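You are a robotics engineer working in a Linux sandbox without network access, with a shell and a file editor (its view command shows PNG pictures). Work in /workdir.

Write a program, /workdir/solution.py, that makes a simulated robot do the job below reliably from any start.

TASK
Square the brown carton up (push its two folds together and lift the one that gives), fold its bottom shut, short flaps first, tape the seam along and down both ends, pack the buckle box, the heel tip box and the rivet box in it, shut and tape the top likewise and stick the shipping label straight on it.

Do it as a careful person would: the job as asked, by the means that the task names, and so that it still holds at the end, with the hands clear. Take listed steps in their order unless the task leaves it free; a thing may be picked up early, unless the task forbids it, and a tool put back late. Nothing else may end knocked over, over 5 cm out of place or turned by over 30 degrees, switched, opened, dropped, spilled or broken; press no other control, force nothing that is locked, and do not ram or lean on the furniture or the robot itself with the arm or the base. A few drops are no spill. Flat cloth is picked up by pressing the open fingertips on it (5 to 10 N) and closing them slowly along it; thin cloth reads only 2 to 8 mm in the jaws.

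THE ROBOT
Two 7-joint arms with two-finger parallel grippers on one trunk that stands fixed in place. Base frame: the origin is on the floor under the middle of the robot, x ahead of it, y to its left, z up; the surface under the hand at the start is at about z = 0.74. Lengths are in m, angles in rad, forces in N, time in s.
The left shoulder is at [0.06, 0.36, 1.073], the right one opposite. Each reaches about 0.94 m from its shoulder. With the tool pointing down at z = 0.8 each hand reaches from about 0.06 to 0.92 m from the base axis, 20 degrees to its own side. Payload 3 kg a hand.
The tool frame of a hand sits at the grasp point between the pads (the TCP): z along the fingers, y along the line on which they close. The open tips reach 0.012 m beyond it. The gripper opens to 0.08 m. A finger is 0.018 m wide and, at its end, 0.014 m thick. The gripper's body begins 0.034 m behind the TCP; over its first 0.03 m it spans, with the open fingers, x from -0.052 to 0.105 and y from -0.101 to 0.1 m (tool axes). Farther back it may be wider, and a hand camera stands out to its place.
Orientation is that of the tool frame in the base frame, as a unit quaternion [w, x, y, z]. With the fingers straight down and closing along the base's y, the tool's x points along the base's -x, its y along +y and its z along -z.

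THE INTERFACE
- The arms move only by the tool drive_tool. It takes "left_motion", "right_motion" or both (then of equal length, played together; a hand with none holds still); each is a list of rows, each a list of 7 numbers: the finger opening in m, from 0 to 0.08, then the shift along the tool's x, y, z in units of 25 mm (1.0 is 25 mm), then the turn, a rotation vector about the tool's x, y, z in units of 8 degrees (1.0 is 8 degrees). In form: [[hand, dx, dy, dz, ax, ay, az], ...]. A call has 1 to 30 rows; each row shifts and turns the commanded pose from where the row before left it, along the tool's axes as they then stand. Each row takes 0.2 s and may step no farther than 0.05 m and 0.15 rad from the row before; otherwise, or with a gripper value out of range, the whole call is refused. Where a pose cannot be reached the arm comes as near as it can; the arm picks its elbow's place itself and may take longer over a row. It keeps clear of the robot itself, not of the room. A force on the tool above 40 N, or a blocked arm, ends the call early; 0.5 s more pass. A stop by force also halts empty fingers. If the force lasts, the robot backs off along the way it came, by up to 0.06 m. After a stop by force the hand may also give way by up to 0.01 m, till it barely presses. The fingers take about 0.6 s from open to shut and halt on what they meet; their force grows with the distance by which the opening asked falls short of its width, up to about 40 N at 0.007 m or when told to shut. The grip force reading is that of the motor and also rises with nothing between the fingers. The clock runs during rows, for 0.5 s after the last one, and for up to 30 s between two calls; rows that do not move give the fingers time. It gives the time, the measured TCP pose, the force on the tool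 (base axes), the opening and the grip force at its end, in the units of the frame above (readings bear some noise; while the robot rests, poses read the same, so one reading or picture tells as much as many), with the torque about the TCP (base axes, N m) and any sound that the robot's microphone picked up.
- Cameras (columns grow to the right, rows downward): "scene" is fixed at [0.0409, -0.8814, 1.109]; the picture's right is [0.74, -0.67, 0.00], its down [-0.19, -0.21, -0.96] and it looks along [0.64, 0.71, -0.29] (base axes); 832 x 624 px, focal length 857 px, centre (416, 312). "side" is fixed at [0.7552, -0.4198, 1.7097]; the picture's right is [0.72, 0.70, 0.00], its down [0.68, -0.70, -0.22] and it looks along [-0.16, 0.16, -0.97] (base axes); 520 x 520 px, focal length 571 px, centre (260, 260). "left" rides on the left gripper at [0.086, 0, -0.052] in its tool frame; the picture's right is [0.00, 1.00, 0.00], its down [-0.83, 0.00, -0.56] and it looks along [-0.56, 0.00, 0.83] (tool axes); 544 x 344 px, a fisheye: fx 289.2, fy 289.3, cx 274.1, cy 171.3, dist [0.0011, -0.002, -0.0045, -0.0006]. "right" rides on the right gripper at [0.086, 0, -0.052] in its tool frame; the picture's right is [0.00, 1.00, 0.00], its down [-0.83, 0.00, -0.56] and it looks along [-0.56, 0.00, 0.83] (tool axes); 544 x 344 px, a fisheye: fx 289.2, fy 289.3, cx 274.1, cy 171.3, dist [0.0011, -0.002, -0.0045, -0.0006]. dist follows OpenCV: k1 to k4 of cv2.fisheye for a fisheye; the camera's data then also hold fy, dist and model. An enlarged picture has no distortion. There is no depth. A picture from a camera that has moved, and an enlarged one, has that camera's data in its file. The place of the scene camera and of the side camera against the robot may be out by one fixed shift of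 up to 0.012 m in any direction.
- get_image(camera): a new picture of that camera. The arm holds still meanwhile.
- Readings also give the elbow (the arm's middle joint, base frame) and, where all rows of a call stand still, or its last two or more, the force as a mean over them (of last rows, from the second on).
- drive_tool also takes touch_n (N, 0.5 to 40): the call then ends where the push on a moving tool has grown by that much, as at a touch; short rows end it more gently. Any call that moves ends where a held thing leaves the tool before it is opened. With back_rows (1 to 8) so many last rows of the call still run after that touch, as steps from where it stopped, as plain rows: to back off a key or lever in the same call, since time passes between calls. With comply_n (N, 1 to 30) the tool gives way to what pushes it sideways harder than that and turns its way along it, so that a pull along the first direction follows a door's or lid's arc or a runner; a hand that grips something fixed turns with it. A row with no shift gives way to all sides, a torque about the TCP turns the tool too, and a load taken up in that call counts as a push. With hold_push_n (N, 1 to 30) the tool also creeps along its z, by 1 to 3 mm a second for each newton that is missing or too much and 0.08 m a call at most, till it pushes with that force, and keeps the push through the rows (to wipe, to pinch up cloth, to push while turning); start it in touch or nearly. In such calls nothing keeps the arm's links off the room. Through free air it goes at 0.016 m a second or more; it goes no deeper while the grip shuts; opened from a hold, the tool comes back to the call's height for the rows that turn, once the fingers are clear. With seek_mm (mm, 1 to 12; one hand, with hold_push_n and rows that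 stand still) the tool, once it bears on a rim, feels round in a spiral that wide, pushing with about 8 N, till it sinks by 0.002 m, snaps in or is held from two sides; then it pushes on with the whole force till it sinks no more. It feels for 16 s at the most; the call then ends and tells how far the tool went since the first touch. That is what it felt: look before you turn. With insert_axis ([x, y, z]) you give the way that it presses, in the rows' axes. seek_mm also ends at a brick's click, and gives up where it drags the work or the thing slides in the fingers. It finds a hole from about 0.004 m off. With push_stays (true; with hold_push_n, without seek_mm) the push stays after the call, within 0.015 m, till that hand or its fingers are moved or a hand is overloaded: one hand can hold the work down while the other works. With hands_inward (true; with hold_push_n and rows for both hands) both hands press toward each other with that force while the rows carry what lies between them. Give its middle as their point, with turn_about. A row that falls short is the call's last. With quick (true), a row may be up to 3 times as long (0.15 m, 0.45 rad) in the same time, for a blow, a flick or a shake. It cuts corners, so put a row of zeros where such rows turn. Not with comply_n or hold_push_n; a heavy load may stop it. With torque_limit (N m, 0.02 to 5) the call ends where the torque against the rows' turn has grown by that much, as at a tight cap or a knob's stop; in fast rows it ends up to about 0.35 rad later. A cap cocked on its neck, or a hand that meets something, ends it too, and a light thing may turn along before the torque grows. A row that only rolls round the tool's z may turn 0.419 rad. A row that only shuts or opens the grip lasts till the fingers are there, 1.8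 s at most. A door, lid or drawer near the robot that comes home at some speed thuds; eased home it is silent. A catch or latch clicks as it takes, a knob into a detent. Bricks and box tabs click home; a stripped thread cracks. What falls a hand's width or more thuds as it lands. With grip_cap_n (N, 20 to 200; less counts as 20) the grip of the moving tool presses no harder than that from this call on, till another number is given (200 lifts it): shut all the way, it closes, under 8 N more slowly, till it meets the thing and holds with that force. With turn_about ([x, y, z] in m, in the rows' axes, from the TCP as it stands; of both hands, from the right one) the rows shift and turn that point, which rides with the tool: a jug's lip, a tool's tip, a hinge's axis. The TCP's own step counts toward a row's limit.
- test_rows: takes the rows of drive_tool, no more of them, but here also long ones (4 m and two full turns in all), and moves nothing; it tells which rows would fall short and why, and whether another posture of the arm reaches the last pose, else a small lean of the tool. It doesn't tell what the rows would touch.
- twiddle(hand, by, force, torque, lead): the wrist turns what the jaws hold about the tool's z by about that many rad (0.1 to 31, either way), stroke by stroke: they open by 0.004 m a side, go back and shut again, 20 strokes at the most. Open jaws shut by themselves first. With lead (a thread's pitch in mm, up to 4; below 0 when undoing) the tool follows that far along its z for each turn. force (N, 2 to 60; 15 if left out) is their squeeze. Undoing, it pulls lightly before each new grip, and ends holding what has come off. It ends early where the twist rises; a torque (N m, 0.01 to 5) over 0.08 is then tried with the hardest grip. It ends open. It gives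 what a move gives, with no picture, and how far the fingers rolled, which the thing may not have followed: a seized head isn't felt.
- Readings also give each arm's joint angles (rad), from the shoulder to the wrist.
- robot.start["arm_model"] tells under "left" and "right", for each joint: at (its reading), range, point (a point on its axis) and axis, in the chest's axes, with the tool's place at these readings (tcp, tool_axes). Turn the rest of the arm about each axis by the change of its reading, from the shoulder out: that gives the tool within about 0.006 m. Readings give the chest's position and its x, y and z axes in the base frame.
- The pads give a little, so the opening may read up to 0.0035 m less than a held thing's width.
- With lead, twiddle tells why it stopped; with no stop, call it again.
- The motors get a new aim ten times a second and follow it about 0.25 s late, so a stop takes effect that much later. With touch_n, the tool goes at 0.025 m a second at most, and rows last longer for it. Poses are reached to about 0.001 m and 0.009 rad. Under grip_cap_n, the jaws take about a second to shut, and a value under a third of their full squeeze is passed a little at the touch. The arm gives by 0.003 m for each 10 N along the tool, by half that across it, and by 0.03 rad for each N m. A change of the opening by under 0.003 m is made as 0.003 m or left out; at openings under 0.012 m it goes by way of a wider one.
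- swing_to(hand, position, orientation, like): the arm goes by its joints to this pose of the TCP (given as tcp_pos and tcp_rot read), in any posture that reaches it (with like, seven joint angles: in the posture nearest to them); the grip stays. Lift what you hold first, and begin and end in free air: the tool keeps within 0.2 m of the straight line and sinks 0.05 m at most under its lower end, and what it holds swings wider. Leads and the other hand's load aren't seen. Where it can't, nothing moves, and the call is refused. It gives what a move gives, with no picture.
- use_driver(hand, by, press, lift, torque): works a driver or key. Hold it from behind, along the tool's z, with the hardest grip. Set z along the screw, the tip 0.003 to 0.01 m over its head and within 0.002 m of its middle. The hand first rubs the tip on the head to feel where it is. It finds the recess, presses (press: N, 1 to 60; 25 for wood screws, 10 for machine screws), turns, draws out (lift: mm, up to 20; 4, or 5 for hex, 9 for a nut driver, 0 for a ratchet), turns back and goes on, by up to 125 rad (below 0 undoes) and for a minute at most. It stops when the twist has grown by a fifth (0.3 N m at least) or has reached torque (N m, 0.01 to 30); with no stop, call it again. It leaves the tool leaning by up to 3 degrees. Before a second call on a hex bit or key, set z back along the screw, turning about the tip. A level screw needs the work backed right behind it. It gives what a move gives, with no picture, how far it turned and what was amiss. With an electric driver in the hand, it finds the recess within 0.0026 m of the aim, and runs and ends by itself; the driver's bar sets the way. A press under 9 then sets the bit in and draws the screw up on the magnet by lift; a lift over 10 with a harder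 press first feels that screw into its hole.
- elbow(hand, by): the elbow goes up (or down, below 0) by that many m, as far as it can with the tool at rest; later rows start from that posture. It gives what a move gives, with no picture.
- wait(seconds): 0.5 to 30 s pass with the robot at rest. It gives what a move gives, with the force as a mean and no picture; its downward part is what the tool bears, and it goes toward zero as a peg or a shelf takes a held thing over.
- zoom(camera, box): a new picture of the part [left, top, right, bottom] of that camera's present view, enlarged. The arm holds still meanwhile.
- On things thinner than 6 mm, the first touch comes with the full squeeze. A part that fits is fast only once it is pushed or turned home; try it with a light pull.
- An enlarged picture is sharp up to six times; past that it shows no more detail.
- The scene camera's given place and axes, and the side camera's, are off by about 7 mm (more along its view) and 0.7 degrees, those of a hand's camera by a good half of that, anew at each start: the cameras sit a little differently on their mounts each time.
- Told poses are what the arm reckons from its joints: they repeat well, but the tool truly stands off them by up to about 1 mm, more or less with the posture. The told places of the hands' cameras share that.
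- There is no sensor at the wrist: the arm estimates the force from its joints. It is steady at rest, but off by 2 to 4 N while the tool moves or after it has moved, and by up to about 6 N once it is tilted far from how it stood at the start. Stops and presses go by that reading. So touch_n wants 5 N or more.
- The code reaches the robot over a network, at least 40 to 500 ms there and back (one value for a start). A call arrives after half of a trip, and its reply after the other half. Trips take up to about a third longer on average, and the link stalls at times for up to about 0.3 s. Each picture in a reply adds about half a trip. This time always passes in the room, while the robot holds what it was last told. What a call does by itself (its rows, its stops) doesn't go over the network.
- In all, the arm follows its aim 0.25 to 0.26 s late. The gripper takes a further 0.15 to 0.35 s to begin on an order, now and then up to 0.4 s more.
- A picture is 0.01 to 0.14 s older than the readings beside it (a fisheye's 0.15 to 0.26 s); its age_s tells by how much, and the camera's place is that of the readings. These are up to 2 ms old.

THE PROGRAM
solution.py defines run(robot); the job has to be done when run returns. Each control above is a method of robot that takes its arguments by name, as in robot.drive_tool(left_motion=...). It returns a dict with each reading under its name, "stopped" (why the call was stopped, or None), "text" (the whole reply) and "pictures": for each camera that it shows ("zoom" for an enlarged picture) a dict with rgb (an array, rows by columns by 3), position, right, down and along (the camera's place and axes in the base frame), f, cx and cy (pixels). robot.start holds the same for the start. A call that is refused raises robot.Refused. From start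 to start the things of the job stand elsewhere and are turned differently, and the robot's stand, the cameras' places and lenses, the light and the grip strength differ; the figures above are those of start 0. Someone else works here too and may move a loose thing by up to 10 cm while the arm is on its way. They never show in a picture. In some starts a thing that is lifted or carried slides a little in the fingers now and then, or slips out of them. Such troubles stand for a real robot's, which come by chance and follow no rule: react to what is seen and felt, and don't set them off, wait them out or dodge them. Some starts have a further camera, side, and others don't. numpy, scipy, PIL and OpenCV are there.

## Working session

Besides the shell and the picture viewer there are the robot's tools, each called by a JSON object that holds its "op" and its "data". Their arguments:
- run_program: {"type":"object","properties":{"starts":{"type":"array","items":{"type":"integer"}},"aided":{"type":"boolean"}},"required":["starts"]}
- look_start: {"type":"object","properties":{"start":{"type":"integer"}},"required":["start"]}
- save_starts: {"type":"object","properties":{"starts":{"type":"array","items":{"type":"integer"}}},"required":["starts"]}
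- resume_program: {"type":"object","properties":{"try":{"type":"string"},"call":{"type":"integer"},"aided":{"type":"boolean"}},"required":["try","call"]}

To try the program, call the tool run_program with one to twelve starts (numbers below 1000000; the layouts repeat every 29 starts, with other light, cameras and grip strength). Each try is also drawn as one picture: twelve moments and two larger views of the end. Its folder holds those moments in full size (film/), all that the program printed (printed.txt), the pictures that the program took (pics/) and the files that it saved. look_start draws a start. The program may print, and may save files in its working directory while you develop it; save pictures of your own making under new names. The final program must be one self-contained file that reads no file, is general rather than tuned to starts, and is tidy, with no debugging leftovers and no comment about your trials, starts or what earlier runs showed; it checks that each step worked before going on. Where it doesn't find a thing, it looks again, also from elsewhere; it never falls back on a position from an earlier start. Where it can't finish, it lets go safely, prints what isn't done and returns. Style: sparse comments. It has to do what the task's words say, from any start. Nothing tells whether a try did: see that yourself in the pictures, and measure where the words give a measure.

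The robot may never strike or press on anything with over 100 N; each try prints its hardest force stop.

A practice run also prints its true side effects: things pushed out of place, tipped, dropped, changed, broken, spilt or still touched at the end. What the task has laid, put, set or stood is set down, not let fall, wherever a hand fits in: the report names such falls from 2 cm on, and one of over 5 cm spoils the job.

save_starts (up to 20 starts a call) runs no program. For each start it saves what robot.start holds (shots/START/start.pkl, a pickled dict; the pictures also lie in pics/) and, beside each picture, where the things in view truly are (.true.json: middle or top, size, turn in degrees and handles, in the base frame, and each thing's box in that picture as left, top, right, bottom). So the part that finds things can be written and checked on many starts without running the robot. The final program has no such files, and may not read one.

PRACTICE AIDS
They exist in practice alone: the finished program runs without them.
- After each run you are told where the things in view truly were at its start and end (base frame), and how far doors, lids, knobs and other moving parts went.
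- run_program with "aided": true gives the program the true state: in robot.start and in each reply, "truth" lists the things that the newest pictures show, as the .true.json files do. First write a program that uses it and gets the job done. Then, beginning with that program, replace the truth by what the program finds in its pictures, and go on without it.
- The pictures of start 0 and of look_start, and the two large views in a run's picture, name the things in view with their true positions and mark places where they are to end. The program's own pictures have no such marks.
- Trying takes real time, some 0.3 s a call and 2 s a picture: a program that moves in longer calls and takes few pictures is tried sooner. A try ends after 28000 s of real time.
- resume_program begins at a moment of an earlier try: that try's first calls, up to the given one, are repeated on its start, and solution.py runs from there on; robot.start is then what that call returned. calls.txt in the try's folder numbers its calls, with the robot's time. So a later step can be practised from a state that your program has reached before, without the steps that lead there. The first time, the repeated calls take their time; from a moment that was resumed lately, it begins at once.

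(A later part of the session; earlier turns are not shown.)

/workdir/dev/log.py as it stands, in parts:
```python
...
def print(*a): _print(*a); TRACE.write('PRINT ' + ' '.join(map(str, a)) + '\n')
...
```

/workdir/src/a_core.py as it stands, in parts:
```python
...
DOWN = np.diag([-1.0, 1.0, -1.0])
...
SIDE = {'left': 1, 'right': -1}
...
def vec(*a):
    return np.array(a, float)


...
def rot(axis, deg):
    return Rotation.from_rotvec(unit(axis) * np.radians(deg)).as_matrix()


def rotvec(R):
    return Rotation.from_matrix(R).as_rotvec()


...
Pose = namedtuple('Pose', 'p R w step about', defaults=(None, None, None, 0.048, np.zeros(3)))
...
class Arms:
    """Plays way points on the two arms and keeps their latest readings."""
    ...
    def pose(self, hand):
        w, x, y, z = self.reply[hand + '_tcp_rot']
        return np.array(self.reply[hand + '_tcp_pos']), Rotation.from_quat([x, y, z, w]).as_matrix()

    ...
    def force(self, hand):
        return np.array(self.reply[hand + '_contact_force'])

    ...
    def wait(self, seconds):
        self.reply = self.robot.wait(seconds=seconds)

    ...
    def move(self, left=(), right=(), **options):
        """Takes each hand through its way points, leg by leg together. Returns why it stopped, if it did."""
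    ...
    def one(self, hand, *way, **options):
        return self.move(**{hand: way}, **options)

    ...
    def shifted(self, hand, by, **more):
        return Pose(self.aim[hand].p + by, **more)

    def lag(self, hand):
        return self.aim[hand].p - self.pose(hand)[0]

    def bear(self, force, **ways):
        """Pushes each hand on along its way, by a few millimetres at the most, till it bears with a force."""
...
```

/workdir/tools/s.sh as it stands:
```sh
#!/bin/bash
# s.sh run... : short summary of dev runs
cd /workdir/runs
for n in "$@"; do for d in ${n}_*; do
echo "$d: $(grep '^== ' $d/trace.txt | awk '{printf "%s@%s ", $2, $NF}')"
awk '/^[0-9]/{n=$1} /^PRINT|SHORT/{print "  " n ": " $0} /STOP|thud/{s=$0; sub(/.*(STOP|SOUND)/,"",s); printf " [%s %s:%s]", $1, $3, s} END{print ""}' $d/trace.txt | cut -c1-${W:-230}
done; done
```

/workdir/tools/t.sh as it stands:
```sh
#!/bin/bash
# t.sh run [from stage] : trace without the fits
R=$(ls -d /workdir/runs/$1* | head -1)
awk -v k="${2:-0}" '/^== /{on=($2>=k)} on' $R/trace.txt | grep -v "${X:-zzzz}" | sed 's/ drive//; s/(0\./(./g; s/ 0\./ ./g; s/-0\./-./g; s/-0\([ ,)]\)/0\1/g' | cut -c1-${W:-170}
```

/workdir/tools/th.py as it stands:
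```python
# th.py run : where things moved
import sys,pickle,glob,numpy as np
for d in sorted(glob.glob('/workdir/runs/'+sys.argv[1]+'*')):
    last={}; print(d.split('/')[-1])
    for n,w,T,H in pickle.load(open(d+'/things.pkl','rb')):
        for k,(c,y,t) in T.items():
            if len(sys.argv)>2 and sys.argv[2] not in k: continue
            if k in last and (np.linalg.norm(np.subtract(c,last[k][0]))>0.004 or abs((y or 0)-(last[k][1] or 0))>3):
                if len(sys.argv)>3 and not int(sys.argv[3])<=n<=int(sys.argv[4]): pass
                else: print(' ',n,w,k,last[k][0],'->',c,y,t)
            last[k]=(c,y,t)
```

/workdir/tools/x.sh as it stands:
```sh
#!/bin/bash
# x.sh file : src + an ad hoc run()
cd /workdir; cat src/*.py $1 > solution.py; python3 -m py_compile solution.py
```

{"op": "run_program", "data": {"starts": [4,13,21,15,24,16], "aided": true}}

```text
start 4: the program ran to its end; ended at 764 s after 368 calls; force stops 0; side effects: none; picture: runs/058_start4/film.png
truly, at the start (base frame, m): brown carton middle [0.5, -0.195, 0.742], turned -84.0 degrees; buckle box middle [0.425, 0.217, 0.766], turned 27.0 degrees; brown carton inside top [0.458, -0.199, 0.818], turned -84.0 degrees; heel tip box middle [0.464, 0.138, 0.767], turned 27.0 degrees; rivet box middle [0.502, 0.064, 0.764], turned 27.0 degrees; shipping label middle [0.634, 0.051, 0.815], turned -84.0 degrees; brown carton back bottom flap middle [0.428, -0.353, 0.751], turned to 0.0 degrees (shut 90.0, open 0.0); brown carton back wall middle [0.514, -0.344, 0.751], turned to 178.0 degrees (shut 90.0, open 0.0); brown carton front bottom flap middle [0.414, -0.203, 0.742], turned to 0.0 degrees (shut 90.0, open 0.0); brown carton right bottom flap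 middle [0.435, -0.382, 0.744], turned to -0.0 degrees (shut 90.0, open 0.0); brown carton right wall middle [0.517, -0.374, 0.744], turned to 2.0 degrees (shut 90.0, open 0.0); brown carton left bottom flap middle [0.415, -0.173, 0.748], turned to 0.0 degrees (shut 90.0, open 0.0); brown carton left wall middle [0.497, -0.165, 0.748], turned to 2.0 degrees (shut 90.0, open 0.0); brown carton back top flap middle [0.6, -0.336, 0.751], turned to 0.0 degrees (shut 90.0, open 0.0); order board middle [0.454, 0.137, 0.744], turned -63.0 degrees; label feeder middle [0.671, 0.056, 0.777], turned -84.0 degrees
truly, at the end (base frame, m): brown carton middle [0.548, -0.345, 0.79], turned -179.0 degrees; buckle box middle [0.543, -0.264, 0.761], turned -88.0 degrees; heel tip box middle [0.597, -0.264, 0.766], turned -89.0 degrees; rivet box middle [0.489, -0.265, 0.763], turned -89.0 degrees; shipping label middle [0.539, -0.232, 0.84], turned -89.0 degrees; brown carton back top flap middle [0.544, -0.229, 0.838], turned to 90.3 degrees (shut 90.0, open 0.0); brown carton right top flap middle [0.477, -0.27, 0.834], turned to 90.0 degrees (shut 90.0, open 0.0); red tape gun middle [0.517, -0.507, 0.769], turned -11.0 degrees; brown carton back wall middle [0.543, -0.191, 0.79], turned to 90.4 degrees (shut 90.0, open 0.0); brown carton front top flap middle [0.547, -0.307, 0.838], turned to 90.2 degrees (shut 90.0, open 0.0); brown carton left top flap middle [0.614, -0.266, 0.834], turned to 90.0 degrees (shut 90.0, open 0.0); brown carton right wall middle [0.439, -0.271, 0.79], turned to 89.6 degrees (shut 90.0, open 0.0); brown carton back bottom flap middle [0.544, -0.229, 0.742], turned to 90.0 degrees (shut 90.0, open 0.0); brown carton left wall middle [0.652, -0.265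, 0.79], turned to 89.6 degrees (shut 90.0, open 0.0); brown carton front bottom flap middle [0.547, -0.307, 0.742], turned to 90.0 degrees (shut 90.0, open 0.0); brown carton left bottom flap middle [0.614, -0.266, 0.745], turned to 89.7 degrees (shut 90.0, open 0.0)
truly, parts that move: brown carton back bottom flap turns from 90 (shut) to 0 (open) degrees: 0 at the start, -2 to 90.3 on the way, 90 at the end; brown carton back wall turns from 90 (shut) to 0 (open) degrees: 178 at the start, 45 to 178 on the way, 90.4 at the end; brown carton front bottom flap turns from 90 (shut) to 0 (open) degrees: 0 at the start, -0.5 to 90.2 on the way, 90 at the end; brown carton right bottom flap turns from 90 (shut) to 0 (open) degrees: -0 at the start, -0 to 110.9 on the way, 89.7 at the end; brown carton right wall turns from 90 (shut) to 0 (open) degrees: 2 at the start, 2 to 135 on the way, 89.6 at the end; brown carton left bottom flap turns from 90 (shut) to 0 (open) degrees: 0 at the start, 0 to 108.4 on the way, 89.7 at the end; brown carton left wall turns from 90 (shut) to 0 (open) degrees: 2 at the start, 2 to 135 on the way, 89.6 at the end; brown carton back top flap turns from 90 (shut) to 0 (open) degrees: 0 at the start, 0 to 90.3 on the way, 90.3 at the end

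start 13: the program ran to its end; ended at 739 s after 378 calls; force stops 0; side effects: none; picture: runs/058_start13/film.png
truly, at the start (base frame, m): brown carton middle [0.542, -0.286, 0.742], turned -83.0 degrees; buckle box middle [0.504, 0.095, 0.766], turned -16.0 degrees; brown carton inside top [0.5, -0.291, 0.818], turned -83.0 degrees; heel tip box middle [0.48, 0.01, 0.767], turned -16.0 degrees; rivet box middle [0.457, -0.071, 0.764], turned -16.0 degrees; shipping label middle [0.675, -0.028, 0.815], turned -96.0 degrees; brown carton back bottom flap middle [0.474, -0.445, 0.751], turned to 0.0 degrees (shut 90.0, open 0.0); brown carton front bottom flap middle [0.457, -0.296, 0.742], turned to 0.0 degrees (shut 90.0, open 0.0); brown carton left bottom flap middle [0.457, -0.266, 0.748], turned to 0.0 degrees (shut 90.0, open 0.0); order board middle [0.471, 0.016, 0.744], turned -106.0 degrees; brown carton back wall middle [0.56, -0.435, 0.751], turned to 178.0 degrees (shut 90.0, open 0.0); brown carton left wall middle [0.539, -0.256, 0.748], turned to 2.0 degrees (shut 90.0, open 0.0); brown carton back top flap middle [0.646, -0.425, 0.751], turned to 0.0 degrees (shut 90.0, open 0.0); brown carton left top flap middle [0.62, -0.246, 0.748], turned to 0.0 degrees (shut 90.0, open 0.0); brown carton front top flap middle [0.628, -0.276, 0.742], turned to 0.0 degrees (shut 90.0, open 0.0); red tape gun middle [0.549, -0.607, 0.769], turned 4.0 degrees
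truly, at the end (base frame, m): brown carton middle [0.563, -0.294, 0.79], turned -177.0 degrees; buckle box middle [0.559, -0.216, 0.761], turned -87.0 degrees; brown carton inside top [0.56, -0.217, 0.748], turned -177.0 degrees; heel tip box middle [0.614, -0.213, 0.766], turned -87.0 degrees; rivet box middle [0.504, -0.218, 0.763], turned -87.0 degrees; shipping label middle [0.555, -0.178, 0.84], turned -87.0 degrees; brown carton back top flap middle [0.557, -0.179, 0.838], turned to 90.3 degrees (shut 90.0, open 0.0); brown carton right top flap middle [0.491, -0.22, 0.834], turned to 90.0 degrees (shut 90.0, open 0.0); red tape gun middle [0.545, -0.606, 0.769], turned 4.0 degrees; brown carton back wall middle [0.555, -0.141, 0.79], turned to 90.4 degrees (shut 90.0, open 0.0); brown carton front top flap middle [0.562, -0.256, 0.838], turned to 90.2 degrees (shut 90.0, open 0.0); brown carton left top flap middle [0.628, -0.214, 0.834], turned to 90.0 degrees (shut 90.0, open 0.0); brown carton right wall middle [0.453, -0.222, 0.79], turned to 89.6 degrees (shut 90.0, open 0.0); brown carton back bottom flap middle [0.557, -0.179, 0.742], turned to 90.0 degrees (shut 90.0, open 0.0); order board middle [0.471, 0.016, 0.744], turned -106.0 degrees; brown carton left wall middle [0.666, -0.212, 0.79], turned to 89.6 degrees (shut 90.0, open 0.0)
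truly, parts that move: brown carton back bottom flap turns from 90 (shut) to 0 (open) degrees: 0 at the start, -1.9 to 90.3 on the way, 90 at the end; brown carton front bottom flap turns from 90 (shut) to 0 (open) degrees: 0 at the start, -0.4 to 90.2 on the way, 90 at the end; brown carton left bottom flap turns from 90 (shut) to 0 (open) degrees: 0 at the start, 0 to 107.9 on the way, 89.7 at the end; brown carton back wall turns from 90 (shut) to 0 (open) degrees: 178 at the start, 45.5 to 178 on the way, 90.4 at the end; brown carton left wall turns from 90 (shut) to 0 (open) degrees: 2 at the start, 2 to 134.5 on the way, 89.6 at the end; brown carton back top flap turns from 90 (shut) to 0 (open) degrees: 0 at the start, 0 to 90.3 on the way, 90.3 at the end; brown carton left top flap turns from 90 (shut) to 0 (open) degrees: 0 at the start, -4.4 to 105 on the way, 90 at the end; brown carton front top flap turns from 90 (shut) to 0 (open) degrees: 0 at the start, -0.4 to 90.3 on the way, 90.2 at the end

start 21: the program ran to its end; ended at 33 s after 20 calls; force stops 0; side effects: none; picture: runs/058_start21/film.png
truly, at the start (base frame, m): brown carton middle [0.63, -0.336, 0.742], turned -71.0 degrees; buckle box middle [0.618, 0.05, 0.766], turned -8.0 degrees; brown carton inside top [0.59, -0.35, 0.818], turned -71.0 degrees; heel tip box middle [0.606, -0.037, 0.767], turned -8.0 degrees; rivet box middle [0.595, -0.121, 0.764], turned -8.0 degrees; shipping label middle [0.78, -0.049, 0.815], turned -105.0 degrees; order board middle [0.597, -0.033, 0.744], turned -98.0 degrees; brown carton left bottom flap middle [0.542, -0.334, 0.748], turned to 0.0 degrees (shut 90.0, open 0.0); brown carton front bottom flap middle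 [0.548, -0.364, 0.742], turned to 0.0 degrees (shut 90.0, open 0.0); brown carton back bottom flap middle [0.596, -0.506, 0.751], turned to 0.0 degrees (shut 90.0, open 0.0); brown carton right bottom flap middle [0.609, -0.533, 0.744], turned to -0.0 degrees (shut 90.0, open 0.0); brown carton left wall middle [0.62, -0.308, 0.748], turned to 2.0 degrees (shut 90.0, open 0.0); brown carton back wall middle [0.678, -0.478, 0.751], turned to 178.0 degrees (shut 90.0, open 0.0); label feeder middle [0.816, -0.06, 0.777], turned -105.0 degrees; brown carton right wall middle [0.687, -0.507, 0.744], turned to 2.0 degrees (shut 90.0, open 0.0); brown carton left top flap middle [0.698, -0.281, 0.748], turned to 0.0 degrees (shut 90.0, open 0.0)
truly, at the end (base frame, m): brown carton middle [0.59, -0.325, 0.742], turned -88.0 degrees; buckle box middle [0.618, 0.05, 0.766], turned -8.0 degrees; brown carton inside top [0.548, -0.327, 0.818], turned -88.0 degrees; heel tip box middle [0.606, -0.037, 0.767], turned -8.0 degrees; rivet box middle [0.595, -0.121, 0.764], turned -8.0 degrees; shipping label middle [0.78, -0.049, 0.815], turned -105.0 degrees; brown carton back top flap middle [0.683, -0.472, 0.751], turned to 0.0 degrees (shut 90.0, open 0.0); brown carton back wall middle [0.596, -0.475, 0.751], turned to 178.0 degrees (shut 90.0, open 0.0); brown carton right top flap middle [0.68, -0.502, 0.744], turned to -0.0 degrees (shut 90.0, open 0.0); brown carton right wall middle [0.597, -0.505, 0.744], turned to 2.0 degrees (shut 90.0, open 0.0); brown carton back bottom flap middle [0.51, -0.478, 0.751], turned to 0.0 degrees (shut 90.0, open 0.0); label feeder middle [0.816, -0.06, 0.777], turned -105.0 degrees; brown carton right bottom flap middle [0.515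, -0.508, 0.744], turned to -0.0 degrees (shut 90.0, open 0.0); order board middle [0.597, -0.033, 0.744], turned -98.0 degrees; red tape gun middle [0.644, -0.735, 0.769], turned -6.0 degrees; brown carton front top flap middle [0.677, -0.322, 0.742], turned to 0.0 degrees (shut 90.0, open 0.0)
truly, parts that move: brown carton left bottom flap turns from 90 (shut) to 0 (open) degrees: 0 at the start, 0 to 0 on the way, 0 at the end; brown carton front bottom flap turns from 90 (shut) to 0 (open) degrees: 0 at the start, 0 to 0 on the way, 0 at the end; brown carton back bottom flap turns from 90 (shut) to 0 (open) degrees: 0 at the start, 0 to 0 on the way, 0 at the end; brown carton right bottom flap turns from 90 (shut) to 0 (open) degrees: -0 at the start, -0 to -0 on the way, -0 at the end; brown carton left wall turns from 90 (shut) to 0 (open) degrees: 2 at the start, 2 to 2 on the way, 2 at the end; brown carton back wall turns from 90 (shut) to 0 (open) degrees: 178 at the start, 178 to 178 on the way, 178 at the end; brown carton right wall turns from 90 (shut) to 0 (open) degrees: 2 at the start, 2 to 2 on the way, 2 at the end; brown carton left top flap turns from 90 (shut) to 0 (open) degrees: 0 at the start, 0 to 0 on the way, 0 at the end
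FAILED 1 square_up: Trouble('the left arm fell short') at square_up:1005 calibrate_eyes:939 look_from_sides:721 look:716 move:170 play:195

start 15: the program ran to its end; ended at 798 s after 379 calls; force stops 0; side effects: none; picture: runs/058_start15/film.png
truly, at the start (base frame, m): brown carton middle [0.494, -0.224, 0.742], turned -16.0 degrees; buckle box middle [0.452, 0.066, 0.766], turned -169.0 degrees; brown carton inside top [0.482, -0.264, 0.818], turned -16.0 degrees; heel tip box middle [0.436, 0.152, 0.767], turned -169.0 degrees; rivet box middle [0.42, 0.235, 0.764], turned -169.0 degrees; shipping label middle [0.708, 0.114, 0.815], turned -102.0 degrees; brown carton front bottom flap middle [0.47, -0.307, 0.742], turned to 0.0 degrees (shut 90.0, open 0.0); brown carton left bottom flap middle [0.442, -0.295, 0.748], turned to 0.0 degrees (shut 90.0, open 0.0); brown carton back bottom flap middle [0.614, -0.349, 0.751], turned to 0.0 degrees (shut 90.0, open 0.0); brown carton left wall middle [0.465, -0.215, 0.748], turned to 2.0 degrees (shut 90.0, open 0.0); brown carton back wall middle [0.638, -0.266, 0.751], turned to 178.0 degrees (shut 90.0, open 0.0); brown carton right bottom flap middle [0.644, -0.354, 0.744], turned to -0.0 degrees (shut 90.0, open 0.0); brown carton left top flap middle [0.489, -0.136, 0.748], turned to 0.0 degrees (shut 90.0, open 0.0); brown carton front top flap middle [0.519, -0.141, 0.742], turned to 0.0 degrees (shut 90.0, open 0.0); brown carton back top flap middle [0.662, -0.183, 0.751], turned to 0.0 degrees (shut 90.0, open 0.0); brown carton right top flap middle [0.69, -0.196, 0.744], turned to -0.0 degrees (shut 90.0, open 0.0)
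truly, at the end (base frame, m): brown carton middle [0.57, -0.245, 0.79], turned -179.0 degrees; buckle box middle [0.569, -0.168, 0.761], turned 91.0 degrees; brown carton inside top [0.569, -0.169, 0.748], turned -179.0 degrees; heel tip box middle [0.621, -0.168, 0.766], turned 92.0 degrees; rivet box middle [0.518, -0.171, 0.763], turned 93.0 degrees; shipping label middle [0.568, -0.131, 0.84], turned -88.0 degrees; brown carton back top flap middle [0.567, -0.13, 0.838], turned to 90.3 degrees (shut 90.0, open 0.0); brown carton right top flap middle [0.499, -0.17, 0.834], turned to 90.0 degrees (shut 90.0, open 0.0); red tape gun middle [0.522, -0.555, 0.769], turned 10.0 degrees; brown carton back wall middle [0.566, -0.092, 0.79], turned to 90.5 degrees (shut 90.0, open 0.0); brown carton front top flap middle [0.57, -0.207, 0.838], turned to 90.2 degrees (shut 90.0, open 0.0); brown carton left top flap middle [0.637, -0.167, 0.834], turned to 90.0 degrees (shut 90.0, open 0.0); brown carton right wall middle [0.461, -0.171, 0.79], turned to 89.5 degrees (shut 90.0, open 0.0); brown carton back bottom flap middle [0.567, -0.13, 0.742], turned to 90.0 degrees (shut 90.0, open 0.0); brown carton left wall middle [0.675, -0.166, 0.79], turned to 89.5 degrees (shut 90.0, open 0.0); brown carton left bottom flap middle [0.637, -0.167, 0.745], turned to 89.7 degrees (shut 90.0, open 0.0)
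truly, parts that move: brown carton front bottom flap turns from 90 (shut) to 0 (open) degrees: 0 at the start, -0.7 to 90.3 on the way, 90 at the end; brown carton left bottom flap turns from 90 (shut) to 0 (open) degrees: 0 at the start, 0 to 109.1 on the way, 89.7 at the end; brown carton back bottom flap turns from 90 (shut) to 0 (open) degrees: 0 at the start, -2 to 90.3 on the way, 90 at the end; brown carton left wall turns from 90 (shut) to 0 (open) degrees: 2 at the start, 2 to 134.5 on the way, 89.5 at the end; brown carton back wall turns from 90 (shut) to 0 (open) degrees: 178 at the start, 45.5 to 178 on the way, 90.5 at the end; brown carton right bottom flap turns from 90 (shut) to 0 (open) degrees: -0 at the start, -0 to 109.8 on the way, 89.7 at the end; brown carton left top flap turns from 90 (shut) to 0 (open) degrees: 0 at the start, -3.3 to 108.5 on the way, 90 at the end; brown carton front top flap turns from 90 (shut) to 0 (open) degrees: 0 at the start, -0.4 to 90.3 on the way, 90.2 at the end

start 24: the program ran to its end; ended at 342 s after 162 calls; force stops 0; side effects: none; picture: runs/058_start24/film.png
truly, at the start (base frame, m): brown carton middle [0.644, -0.294, 0.742], turned -56.0 degrees; buckle box middle [0.589, 0.022, 0.766], turned 169.0 degrees; brown carton inside top [0.61, -0.318, 0.818], turned -56.0 degrees; heel tip box middle [0.607, 0.109, 0.767], turned 169.0 degrees; rivet box middle [0.623, 0.191, 0.764], turned 169.0 degrees; shipping label middle [0.777, -0.017, 0.815], turned -112.0 degrees; brown carton left bottom flap middle [0.559, -0.316, 0.748], turned to 0.0 degrees (shut 90.0, open 0.0); brown carton front bottom flap middle [0.573, -0.343, 0.742], turned to 0.0 degrees (shut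 90.0, open 0.0); brown carton left wall middle [0.627, -0.27, 0.748], turned to 2.0 degrees (shut 90.0, open 0.0); brown carton back bottom flap middle [0.658, -0.467, 0.751], turned to 0.0 degrees (shut 90.0, open 0.0); brown carton left top flap middle [0.695, -0.223, 0.748], turned to 0.0 degrees (shut 90.0, open 0.0); brown carton front top flap middle [0.716, -0.246, 0.742], turned to 0.0 degrees (shut 90.0, open 0.0); order board middle [0.616, 0.104, 0.744], turned 79.0 degrees; brown carton right bottom flap middle [0.678, -0.49, 0.744], turned to -0.0 degrees (shut 90.0, open 0.0); brown carton back wall middle [0.729, -0.418, 0.751], turned to 178.0 degrees (shut 90.0, open 0.0); brown carton right wall middle [0.746, -0.443, 0.744], turned to 2.0 degrees (shut 90.0, open 0.0)
truly, at the end (base frame, m): brown carton middle [0.574, -0.26, 0.864], turned 1.0 degrees; buckle box middle [0.589, 0.022, 0.766], turned 169.0 degrees; brown carton inside top [0.572, -0.183, 0.906], turned 1.0 degrees; heel tip box middle [0.607, 0.109, 0.767], turned 169.0 degrees; rivet box middle [0.623, 0.191, 0.764], turned 169.0 degrees; shipping label middle [0.777, -0.017, 0.815], turned -112.0 degrees; brown carton front bottom flap middle [0.573, -0.23, 0.936], turned to 52.1 degrees (shut 90.0, open 0.0); brown carton back bottom flap middle [0.571, -0.136, 0.936], turned to 52.2 degrees (shut 90.0, open 0.0); brown carton left bottom flap middle [0.504, -0.185, 0.91], turned to 87.2 degrees (shut 90.0, open 0.0); brown carton back wall middle [0.571, -0.106, 0.864], turned to 90.2 degrees (shut 90.0, open 0.0); brown carton right bottom flap middle [0.641, -0.181, 0.91], turned to 87.2 degrees (shut 90.0, open 0.0); brown carton left wall middle [0.466, -0.186, 0.864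], turned to 89.8 degrees (shut 90.0, open 0.0); brown carton right wall middle [0.679, -0.18, 0.864], turned to 89.8 degrees (shut 90.0, open 0.0); brown carton front top flap middle [0.574, -0.259, 0.778], turned to 1.3 degrees (shut 90.0, open 0.0); brown carton back top flap middle [0.571, -0.107, 0.778], turned to 1.2 degrees (shut 90.0, open 0.0); brown carton left top flap middle [0.466, -0.186, 0.782], turned to 0.0 degrees (shut 90.0, open 0.0)
truly, parts that move: brown carton left bottom flap turns from 90 (shut) to 0 (open) degrees: 0 at the start, 0 to 108.7 on the way, 87.2 at the end; brown carton front bottom flap turns from 90 (shut) to 0 (open) degrees: 0 at the start, -0.8 to 90 on the way, 52.1 at the end; brown carton left wall turns from 90 (shut) to 0 (open) degrees: 2 at the start, 2 to 134.7 on the way, 89.8 at the end; brown carton back bottom flap turns from 90 (shut) to 0 (open) degrees: 0 at the start, -2 to 90 on the way, 52.2 at the end; brown carton left top flap turns from 90 (shut) to 0 (open) degrees: 0 at the start, 0 to 0 on the way, 0 at the end; brown carton front top flap turns from 90 (shut) to 0 (open) degrees: 0 at the start, 0 to 2 on the way, 1.3 at the end; brown carton right bottom flap turns from 90 (shut) to 0 (open) degrees: -0 at the start, -0 to 111.1 on the way, 87.2 at the end; brown carton back wall turns from 90 (shut) to 0 (open) degrees: 178 at the start, 45.3 to 178 on the way, 90.2 at the end
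Trying again: a held thing slipped out
Trying again: the carton is not where it was seen
Trying again: the carton is not where it was seen
FAILED 4 tape_shut: Trouble('the tape would not stick') at tape_shut:1324

start 16: the program ran to its end; ended at 75 s after 47 calls; force stops 2, the hardest at 48 N; side effects: none; picture: runs/058_start16/film.png
truly, at the start (base frame, m): brown carton middle [0.596, -0.113, 0.742], turned -79.0 degrees; buckle box middle [0.584, 0.247, 0.766], turned -39.0 degrees; brown carton inside top [0.555, -0.121, 0.818], turned -79.0 degrees; heel tip box middle [0.529, 0.178, 0.767], turned -39.0 degrees; rivet box middle [0.476, 0.113, 0.764], turned -39.0 degrees; shipping label middle [0.697, 0.163, 0.815], turned -91.0 degrees; brown carton back wall middle [0.624, -0.26, 0.751], turned to 178.0 degrees (shut 90.0, open 0.0); brown carton back bottom flap middle [0.54, -0.276, 0.751], turned to 0.0 degrees (shut 90.0, open 0.0); order board middle [0.523, 0.187, 0.744], turned -129.0 degrees; brown carton right bottom flap middle [0.549, -0.305, 0.744], turned to -0.0 degrees (shut 90.0, open 0.0); brown carton back top flap middle [0.709, -0.243, 0.751], turned to 0.0 degrees (shut 90.0, open 0.0); brown carton front bottom flap middle [0.511, -0.129, 0.742], turned to 0.0 degrees (shut 90.0, open 0.0); brown carton left wall middle [0.59, -0.083, 0.748], turned to 2.0 degrees (shut 90.0, open 0.0); brown carton left bottom flap middle [0.509, -0.099, 0.748], turned to 0.0 degrees (shut 90.0, open 0.0); brown carton right top flap middle [0.711, -0.274, 0.744], turned to -0.0 degrees (shut 90.0, open 0.0); brown carton front top flap middle [0.681, -0.096, 0.742], turned to 0.0 degrees (shut 90.0, open 0.0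)
truly, at the end (base frame, m): brown carton middle [0.391, -0.111, 0.803], turned -85.0 degrees; buckle box middle [0.584, 0.247, 0.766], turned -39.0 degrees; brown carton inside top [0.355, -0.159, 0.867], turned -85.0 degrees; heel tip box middle [0.529, 0.178, 0.767], turned -39.0 degrees; rivet box middle [0.476, 0.113, 0.764], turned -39.0 degrees; shipping label middle [0.697, 0.163, 0.815], turned -91.0 degrees; brown carton left top flap middle [0.474, -0.086, 0.894], turned to -0.2 degrees (shut 90.0, open 0.0); brown carton left wall middle [0.392, -0.094, 0.896], turned to 58.3 degrees (shut 90.0, open 0.0); brown carton back top flap middle [0.492, -0.241, 0.863], turned to 1.3 degrees (shut 90.0, open 0.0); brown carton back wall middle [0.406, -0.25, 0.866], turned to 121.7 degrees (shut 90.0, open 0.0); brown carton left bottom flap middle [0.31, -0.102, 0.897], turned to 1.4 degrees (shut 90.0, open 0.0); brown carton back bottom flap middle [0.32, -0.258, 0.868], turned to -0.1 degrees (shut 90.0, open 0.0); brown carton front top flap middle [0.477, -0.103, 0.801], turned to -0.1 degrees (shut 90.0, open 0.0); brown carton right top flap middle [0.488, -0.259, 0.771], turned to 0.4 degrees (shut 90.0, open 0.0); brown carton right wall middle [0.406, -0.267, 0.773], turned to 58.3 degrees (shut 90.0, open 0.0); brown carton front bottom flap middle [0.305, -0.119, 0.805], turned to -0.1 degrees (shut 90.0, open 0.0)
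truly, parts that move: brown carton back wall turns from 90 (shut) to 0 (open) degrees: 178 at the start, 107.4 to 178 on the way, 121.7 at the end; brown carton back bottom flap turns from 90 (shut) to 0 (open) degrees: 0 at the start, -0.1 to 0 on the way, -0.1 at the end; brown carton right bottom flap turns from 90 (shut) to 0 (open) degrees: -0 at the start, -0.1 to -0 on the way, -0.1 at the end; brown carton back top flap turns from 90 (shut) to 0 (open) degrees: 0 at the start, 0 to 1.3 on the way, 1.3 at the end; brown carton front bottom flap turns from 90 (shut) to 0 (open) degrees: 0 at the start, -0.1 to 0.1 on the way, -0.1 at the end; brown carton left wall turns from 90 (shut) to 0 (open) degrees: 2 at the start, 2 to 72.6 on the way, 58.3 at the end; brown carton left bottom flap turns from 90 (shut) to 0 (open) degrees: 0 at the start, 0 to 1.4 on the way, 1.4 at the end; brown carton right top flap turns from 90 (shut) to 0 (open) degrees: -0 at the start, -0.1 to 0.4 on the way, 0.4 at the end
Trying again: stopped in row 18 (left hand): the force on the tool passed its limit at 40 N (the readings are from after the stop); the commanded pose is now the measured one
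FAILED 1 square_up: Trouble('stopped in row 17 (right hand): the force on the tool passed its limit at 48 N (the readings are from after the stop); the commanded pose is now the measured one') at square_up:1008 find_tube:873 look_from_sides:721 look:716 move:170 play:197
```

```bash
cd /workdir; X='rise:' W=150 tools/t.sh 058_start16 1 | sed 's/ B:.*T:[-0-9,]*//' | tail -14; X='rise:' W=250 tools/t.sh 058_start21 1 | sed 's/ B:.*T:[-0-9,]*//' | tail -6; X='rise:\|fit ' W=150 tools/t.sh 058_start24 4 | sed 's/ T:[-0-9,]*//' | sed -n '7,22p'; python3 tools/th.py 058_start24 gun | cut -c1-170
```

```text
30 42s find_tube:873 L(.443 -.069 1.047) F(0 0 -1) w79.9 R(.443 -.302 1.048) F(0 0 -1) w79.9 C(.529 -.111 .742) y-90 t0 w2
   fit find_tube (.5261 -.1859) (-89.8 1.4) m0.93
33 44s calibrate_eyes:939 L(.421 -.055 .986) F(1 0 -1) w79.9 R(.421 -.316 .987) F(2 -1 0) w79.9 C(.529 -.111 .742) y-90 t0 w2
36 47s calibrate_eyes:939 L(.574 -.071 .987) F(0 0 -1) w79.9 R(.575 -.300 .987) F(1 -1 0) w79.9 C(.529 -.111 .742) y-90 t0 w2
39 50s calibrate_eyes:939 L(.486 -.074 .987) F(-1 0 0) w79.9 R(.486 -.298 .987) F(2 -1 -1) w79.9 C(.529 -.111 .742) y-90 t0 w2
   calibrate calibrate_eyes (.5291 -.1857) (-89.9) m0.99 (.4 7.9 .8 -3.6 4.5 1.1) (1.7 1.3 .9 3.3 -7.4 -4.0)
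42 58s open_tube:960 L(.529 .012 .755) F(0 -1 0) w40.1 R(.530 -.386 .756) F(0 -1 0) w40.1 C(.529 -.111 .742) y-90 t0 w2
43 64s open_tube:968 L(.530 -.003 .753) F(-1 16 1) w40.1 R(.530 -.374 .807) F(-1 -15 2) w40.1 C(.529 -.118 .742) y-90 t0 w21
44 68s open_tube:974 L(.528 -.048 .754) F(-2 3 0) w39.8 R(.531 -.363 .880) F(0 -3 0) w40.1 C(.528 -.165 .743) y-90 t0 w58 STOP row
PRINT Trying again: stopped in row 18 (left hand): the force on the tool passed its limit at 40 N (the readings are from after the stop); the commande
45 69s let_go:862 L(.528 -.048 .754) F(0 2 -1) w59.8 R(.530 -.363 .880) F(0 -3 -1) w59.8 C(.527 -.165 .742) y-90 t0 w57
47 75s find_tube:873 L(.462 -.061 1.051) F(0 -1 -2) w79.9 R(.465 -.324 1.042) F(1 -3 -1) w79.9 C(.386 -.115 .809) y-82 t38 w63 STO
PRINT FAILED 1 square_up: Trouble('stopped in row 17 (right hand): the force on the tool passed its limit at 48 N (the readings are from after the sto
== end after call 47
   fit find_tube (.5928 -.3990) (-87.9 2.5) m0.98
17 29s calibrate_eyes:939 L(.448 -.271 .995) F(-1 -1 0) w80.0 R(.488 -.530 .986) F(-1 0 2) w80.0 C(.590 -.325 .742) y-88 t0 w2
20 33s calibrate_eyes:939 L(.704 -.127 1.016) F(0 -1 1) w80.0 R(.641 -.514 .986) F(-2 0 0) w80.0 C(.590 -.325 .742) y-88 t0 w2
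   SHORT left h: row 12 (row 12: the arm is stretched; short by .023 m and .122 rad)[[0.429, 1.122, .464, .531, -.098, 1.461, -1.258]]
PRINT FAILED 1 square_up: Trouble('the left arm fell short') at square_up:1005 calibrate_eyes:939 look_from_sides:721 look:716 move:170 play:195
== end after call 20
130 288s pick:810 L(.512 -.179 .926) F(0 2 11) w33.3 R(.601 -.681 .801) F(-2 2 2) w59.8 C(.575 -.260 .864) y2 t90 w90 B:90,90,90,90
131 290s pick:811 L(.512 -.179 .926) F(0 2 10) w33.3 R(.600 -.681 .771) F(-1 2 1) w59.8 C(.575 -.260 .864) y2 t90 w90 B:90,90,90,90
132 292s pick:811 L(.512 -.179 .926) F(0 2 10) w33.3 R(.601 -.681 .770) F(-1 2 1) w22.0 C(.575 -.260 .864) y2 t90 w90 B:90,90,90,90
133 293s pick:811 L(.512 -.179 .926) F(0 2 10) w33.3 R(.601 -.681 .770) F(-2 2 1) w22.0 C(.575 -.260 .864) y2 t90 w90 B:90,90,90,90
134 295s pick:814 L(.512 -.179 .926) F(1 2 10) w33.3 R(.600 -.681 .800) F(-1 0 -5) w22.0 C(.575 -.260 .864) y2 t90 w90 B:90,90,90,90
135 298s straighten_gun:1248 L(.512 -.179 .929) F(1 3 6) w33.6 R(.599 -.629 .975) F(-1 0 0) w0.0 T-.20 C(.575 -.260 .864) y2 t90 w90 B:90,90,88,87
PRINT Trying again: a held thing slipped out
136 300s let_go:862 L(.512 -.180 .932) F(0 1 6) w53.6 R(.599 -.629 .975) F(-1 0 0) w19.9 C(.575 -.260 .864) y2 t90 w90 B:89,89,84,83
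138 305s find_carton:1126 L(.524 -.046 1.123) F(1 1 1) w80.1 R(.525 -.307 1.117) F(0 0 0) w80.1 C(.575 -.258 .864) y2 t90 w90 B:87,87,52,52
141 308s hold_shut:1224 L(.512 -.183 1.083) F(1 1 0) w80.1 R(.470 -.511 1.080) F(-1 1 0) w80.1 C(.575 -.258 .864) y2 t90 w90 B:87,87,52,52
142 312s hold_shut:1225 L(.512 -.185 .930) F(0 0 9) w32.9 C(.575 -.258 .864) y1 t90 w90 B:90,90,86,86
143 314s bear:218 L(.512 -.185 .929) F(0 0 9) w32.9 C(.575 -.258 .864) y1 t90 w90 B:90,90,87,88
144 314s bear:218 L(.512 -.185 .928) F(0 0 10) w32.9 C(.575 -.258 .864) y1 t90 w90 B:90,90,88,88
145 316s bear:218 L(.512 -.185 .926) F(0 0 10) w32.5 C(.575 -.258 .864) y1 t90 w90 B:90,90,90,90
146 316s bear:218 L(.512 -.185 .926) F(0 1 11) w32.5 C(.575 -.258 .864) y1 t90 w90 B:90,90,90,90
PRINT Trying again: the carton is not where it was seen
058_start24
  134 pick:814 red tape gun [0.646, -0.67, 0.769] -> [0.646, -0.67, 0.799] -9.0 0
```

View /workdir/runs/058_start24/film.png

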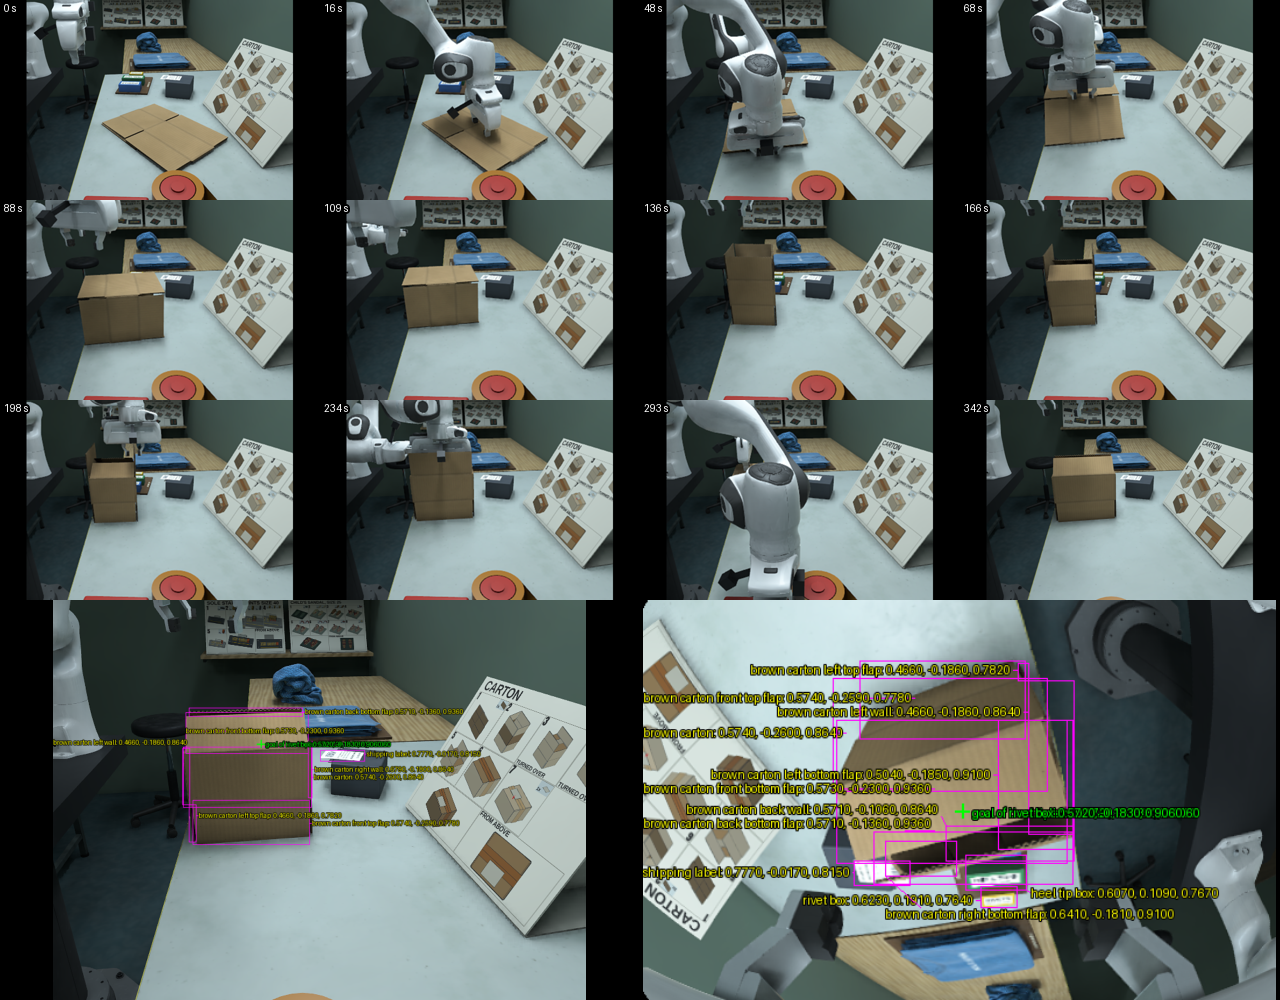

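```bash
cd /workdir && grep '^4[3-7] ' runs/058_start16/trace.txt | cut -c1-175; grep '^4[2-5] ' runs/058_start16/joints.txt; grep '^4[3-4] ' runs/057_start16/joints.txt; sed -n '44,45p' runs/058_start16/calls.txt | cut -c1-400; for s in 4 13 15; do tools/s.sh 058 | grep -A3 "start$s:" | head -3; done; X='rise:\|fit \|bear\|pick\|find' W=175 tools/t.sh 058_start4 4 | sed 's/ B:.*T:[-0-9,]*//; s/L([^)]*) F([^)]*) w[0-9.]* R/R/' | sed -n '4,28p'
```

```text
43 64s open_tube:968 drive L(0.530 -0.003 0.753) F(-1 16 1) w40.1 R(0.530 -0.374 0.807) F(-1 -15 2) w40.1 C(0.529 -0.118 0.742) y-90 t0 w21 B:0,-0,0,0 T:0,-0,0,0
44 68s open_tube:974 drive L(0.528 -0.048 0.754) F(-2 3 0) w39.8 R(0.531 -0.363 0.880) F(0 -3 -0) w40.1 C(0.528 -0.165 0.743) y-90 t0 w58 B:0,-0,0,0 T:0,-0,0,0 STOP row 18 (le
45 69s let_go:862 drive L(0.528 -0.048 0.754) F(-0 2 -1) w59.8 R(0.530 -0.363 0.880) F(0 -3 -1) w59.8 C(0.527 -0.165 0.742) y-90 t0 w57 B:0,-0,0,0 T:0,-0,0,0
46 71s rise:727 drive L(0.529 -0.046 1.049) F(-0 1 -2) w59.8 R(0.530 -0.363 1.049) F(1 -3 -2) w59.8 C(0.527 -0.150 0.986) y-90 t29 w73 B:0,-0,0,0 T:0,-0,0,0
47 75s find_tube:873 drive L(0.462 -0.061 1.051) F(-0 -1 -2) w79.9 R(0.465 -0.324 1.042) F(1 -3 -1) w79.9 C(0.386 -0.115 0.809) y-82 t38 w63 B:1,-0,-0,-0 T:-0,-0,-0,1 STOP row
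42 open_tube:960 (0.29 0.68 0.30 2.08 -0.32 0.38 -0.74) (0.07 0.48 -0.12 2.37 0.83 0.44 0.75)
43 open_tube:968 (0.33 0.70 0.30 2.03 -0.32 0.41 -0.72) (0.14 0.34 -0.18 2.43 0.71 0.50 0.89)
44 open_tube:974 (0.32 0.76 0.36 1.97 -0.29 0.36 -0.73) (0.19 0.14 -0.24 2.46 0.52 0.62 1.08)
45 let_go:862 (0.32 0.76 0.36 1.97 -0.29 0.36 -0.73) (0.19 0.13 -0.24 2.47 0.52 0.62 1.08)
43 open_tube:952 (0.33 0.70 0.29 2.04 -0.32 0.41 -0.69) (0.15 0.36 -0.19 2.39 0.69 0.52 0.89)
44 open_tube:958 (0.03 0.98 0.66 1.98 -0.25 0.05 -0.93) (0.22 0.10 -0.25 2.44 0.47 0.67 1.13)
44 67.8 s drive_tool
45 69.0 s drive_tool
058_start4: 0@0 1@6 2@53 3@75 4@115 5@164 6@184 7@256 8@296 9@341 10@366 end@368 
 [205 put_in:1369: heard: thud] [227 put_in:1369: heard: thud] [249 put_in:1369: heard: thud]
058_start13: 0@0 1@6 2@53 3@75 4@115 5@165 6@185 7@261 8@301 9@350 10@376 end@378 
 [208 put_in:1369: heard: thud] [232 put_in:1369: heard: thud] [254 put_in:1369: heard: thud]
058_start15: 0@0 1@6 2@61 3@83 4@123 5@169 6@190 7@266 8@306 9@353 10@377 end@379 
058_start15: 0@0 1@6 2@61 3@83 4@123 5@169 6@190 7@266 8@306 9@353 10@377 end@379 
 [215 put_in:1369: heard: thud] [237 put_in:1369: heard: thud] [259 put_in:1369: heard: thud]
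058_start16: 0@0 1@6 end@47 
131 264s straighten_gun:1248 R(.672 -.446 1.082) F(-2 1 -4) w22.1 T0.58 C(.547 -.350 .864) y1 t90 w90
132 268s straighten_gun:1248 R(.672 -.387 1.153) F(-2 1 -4) w22.1 T0.92 C(.547 -.350 .864) y1 t90 w90
133 271s tape_seam:1266 R(.719 -.269 1.052) F(-1 1 -3) w22.1 T0.70 C(.547 -.350 .864) y1 t90 w90
134 273s roll_onto_wall:1239 R(.705 -.267 1.051) F(2 1 -2) w22.1 T0.41 C(.547 -.350 .864) y1 t90 w90
135 274s roll_onto_wall:1239 R(.704 -.267 1.051) F(2 1 -2) w22.1 T0.24 C(.547 -.350 .864) y1 t90 w90
136 276s roll_onto_wall:1239 R(.702 -.267 1.051) F(4 2 -2) w22.1 T-.06 C(.547 -.350 .864) y1 t90 w90 SOUND heard: rip
137 280s tape_seam:1270 R(.692 -.267 1.108) F(-1 1 7) w22.1 T1.04 C(.547 -.350 .864) y1 t90 w90 SOUND heard: rip, rip
138 282s tape_seam:1275 R(.661 -.267 1.104) F(0 2 7) w22.1 T1.08 C(.547 -.350 .864) y1 t90 w90 SOUND heard: rip, rip
139 284s tape_seam:1276 R(.660 -.267 1.104) F(-1 1 6) w22.1 T1.27 C(.547 -.350 .864) y1 t90 w90
140 291s tape_seam:1277 R(.512 -.266 1.115) F(-1 2 6) w22.1 T0.55 C(.547 -.350 .864) y1 t90 w90 SOUND heard: rip, rip, rip
141 297s tape_seam:1277 R(.370 -.265 1.084) F(-2 1 7) w22.1 T0.00 C(.547 -.350 .864) y1 t90 w90 SOUND heard: rip, rip, rip, rip
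142 299s tape_seam:1277 R(.339 -.265 1.072) F(-3 0 6) w22.1 T0.13 C(.547 -.350 .864) y1 t90 w90
143 304s tape_seam:1279 L(.601 -.219 .928) F(-2 0 7) w50.4 C(.547 -.350 .864) y1 t90 w90
146 309s tape_seam:1281 R(.307 -.264 1.057) F(-2 2 -4) w22.1 T0.91 C(.547 -.351 .864) y1 t90 w90 SOUND heard: rip
147 311s roll_onto_wall:1239 R(.311 -.264 1.058) F(-4 2 -4) w22.1 T1.02 C(.547 -.351 .864) y1 t90 w90
148 312s roll_onto_wall:1239 R(.312 -.264 1.058) F(-5 2 -4) w22.1 T1.42 C(.547 -.351 .864) y1 t90 w90
149 315s tape_seam:1286 R(.314 -.264 1.017) F(-4 3 -2) w22.1 T1.42 C(.548 -.351 .864) y1 t90 w90 SOUND heard: rip
150 319s cut_tape:1254 R(.353 -.265 1.039) F(-6 1 -4) w22.3 T1.56 C(.548 -.350 .864) y1 t90 w90 SOUND heard: rip, snap
151 322s tape_seam:1289 R(.324 -.414 1.052) F(-2 2 -3) w22.1 T0.96 C(.548 -.350 .864) y1 t90 w90
152 324s tape_seam:1291 L(.602 -.098 1.032) F(0 1 1) w50.4 C(.548 -.350 .864) y1 t90 w90
153 326s tape_seam:1292 R(.434 -.515 1.127) F(-1 1 -4) w22.1 T0.98 C(.548 -.350 .864) y1 t90 w90
154 332s put_gun:827 R(.470 -.515 .791) F(-2 -1 -3) w22.1 T0.39 C(.548 -.350 .864) y1 t90 w90
155 333s put_gun:828 R(.470 -.515 .771) F(-1 -2 -2) w22.1 T0.69 C(.548 -.350 .864) y1 t90 w90
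156 335s put_gun:829 R(.470 -.515 .770) F(-1 -2 2) w60.1 T0.44 C(.548 -.350 .864) y1 t90 w90
162 346s is_taped:1304 R(.729 -.403 1.143) F(0 0 2) w80.0 C(.548 -.350 .864) y1 t90 w90
```

```bash
cd /workdir && cat > dev/x1.py <<'E'
def run(robot):
    a=Arms(robot)
    def show(t): print(t,[ (np.round(a.lag(h)*1000,1), np.round(rotvec(a.pose(h)[1].T@a.aim[h].R)*1000), np.round(a.force(h))) for h in SIDE])
    a.move(left=[Pose(vec(0.45,0.4,0.95),DOWN),Pose()], right=[Pose(vec(0.45,-0.3,0.95),DOWN),Pose()]); show('free')
    a.move(left=[Pose(vec(0.55,0.0,1.1),rot(Z,-60)@DOWN),Pose()], right=[Pose(vec(0.6,-0.5,1.1),rot(X,40)@DOWN),Pose()]); show('free')
    a.move(left=[Pose(vec(0.48,-0.1,0.95),DOWN),Pose()], right=[Pose(vec(0.5,-0.36,0.95),DOWN),Pose()]); show('free')
    a.one('left',Pose(vec(0.48,-0.1,0.78)),Pose(vec(0.48,-0.1,0.752),step=0.004),Pose(),Pose()); a.bear(12,left=-Z); show('press')
    a.one('right',Pose(vec(0.5,-0.36,0.78))); a.one('right',Pose(vec(0.5,-0.36,0.74),step=0.004),touch_n=8); show('touch'); print(a.reply['stopped']); print(list(a.reply))
    a.wait(1); show('wait')
    a.one('left',Pose()); show('left row')
    a.move(left=[a.shifted('left',Z*0.1),Pose()],right=[a.shifted('right',Z*0.1),Pose()]); show('up')
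E
tools/x.sh dev/x1.py
```

```text
(no output)
```

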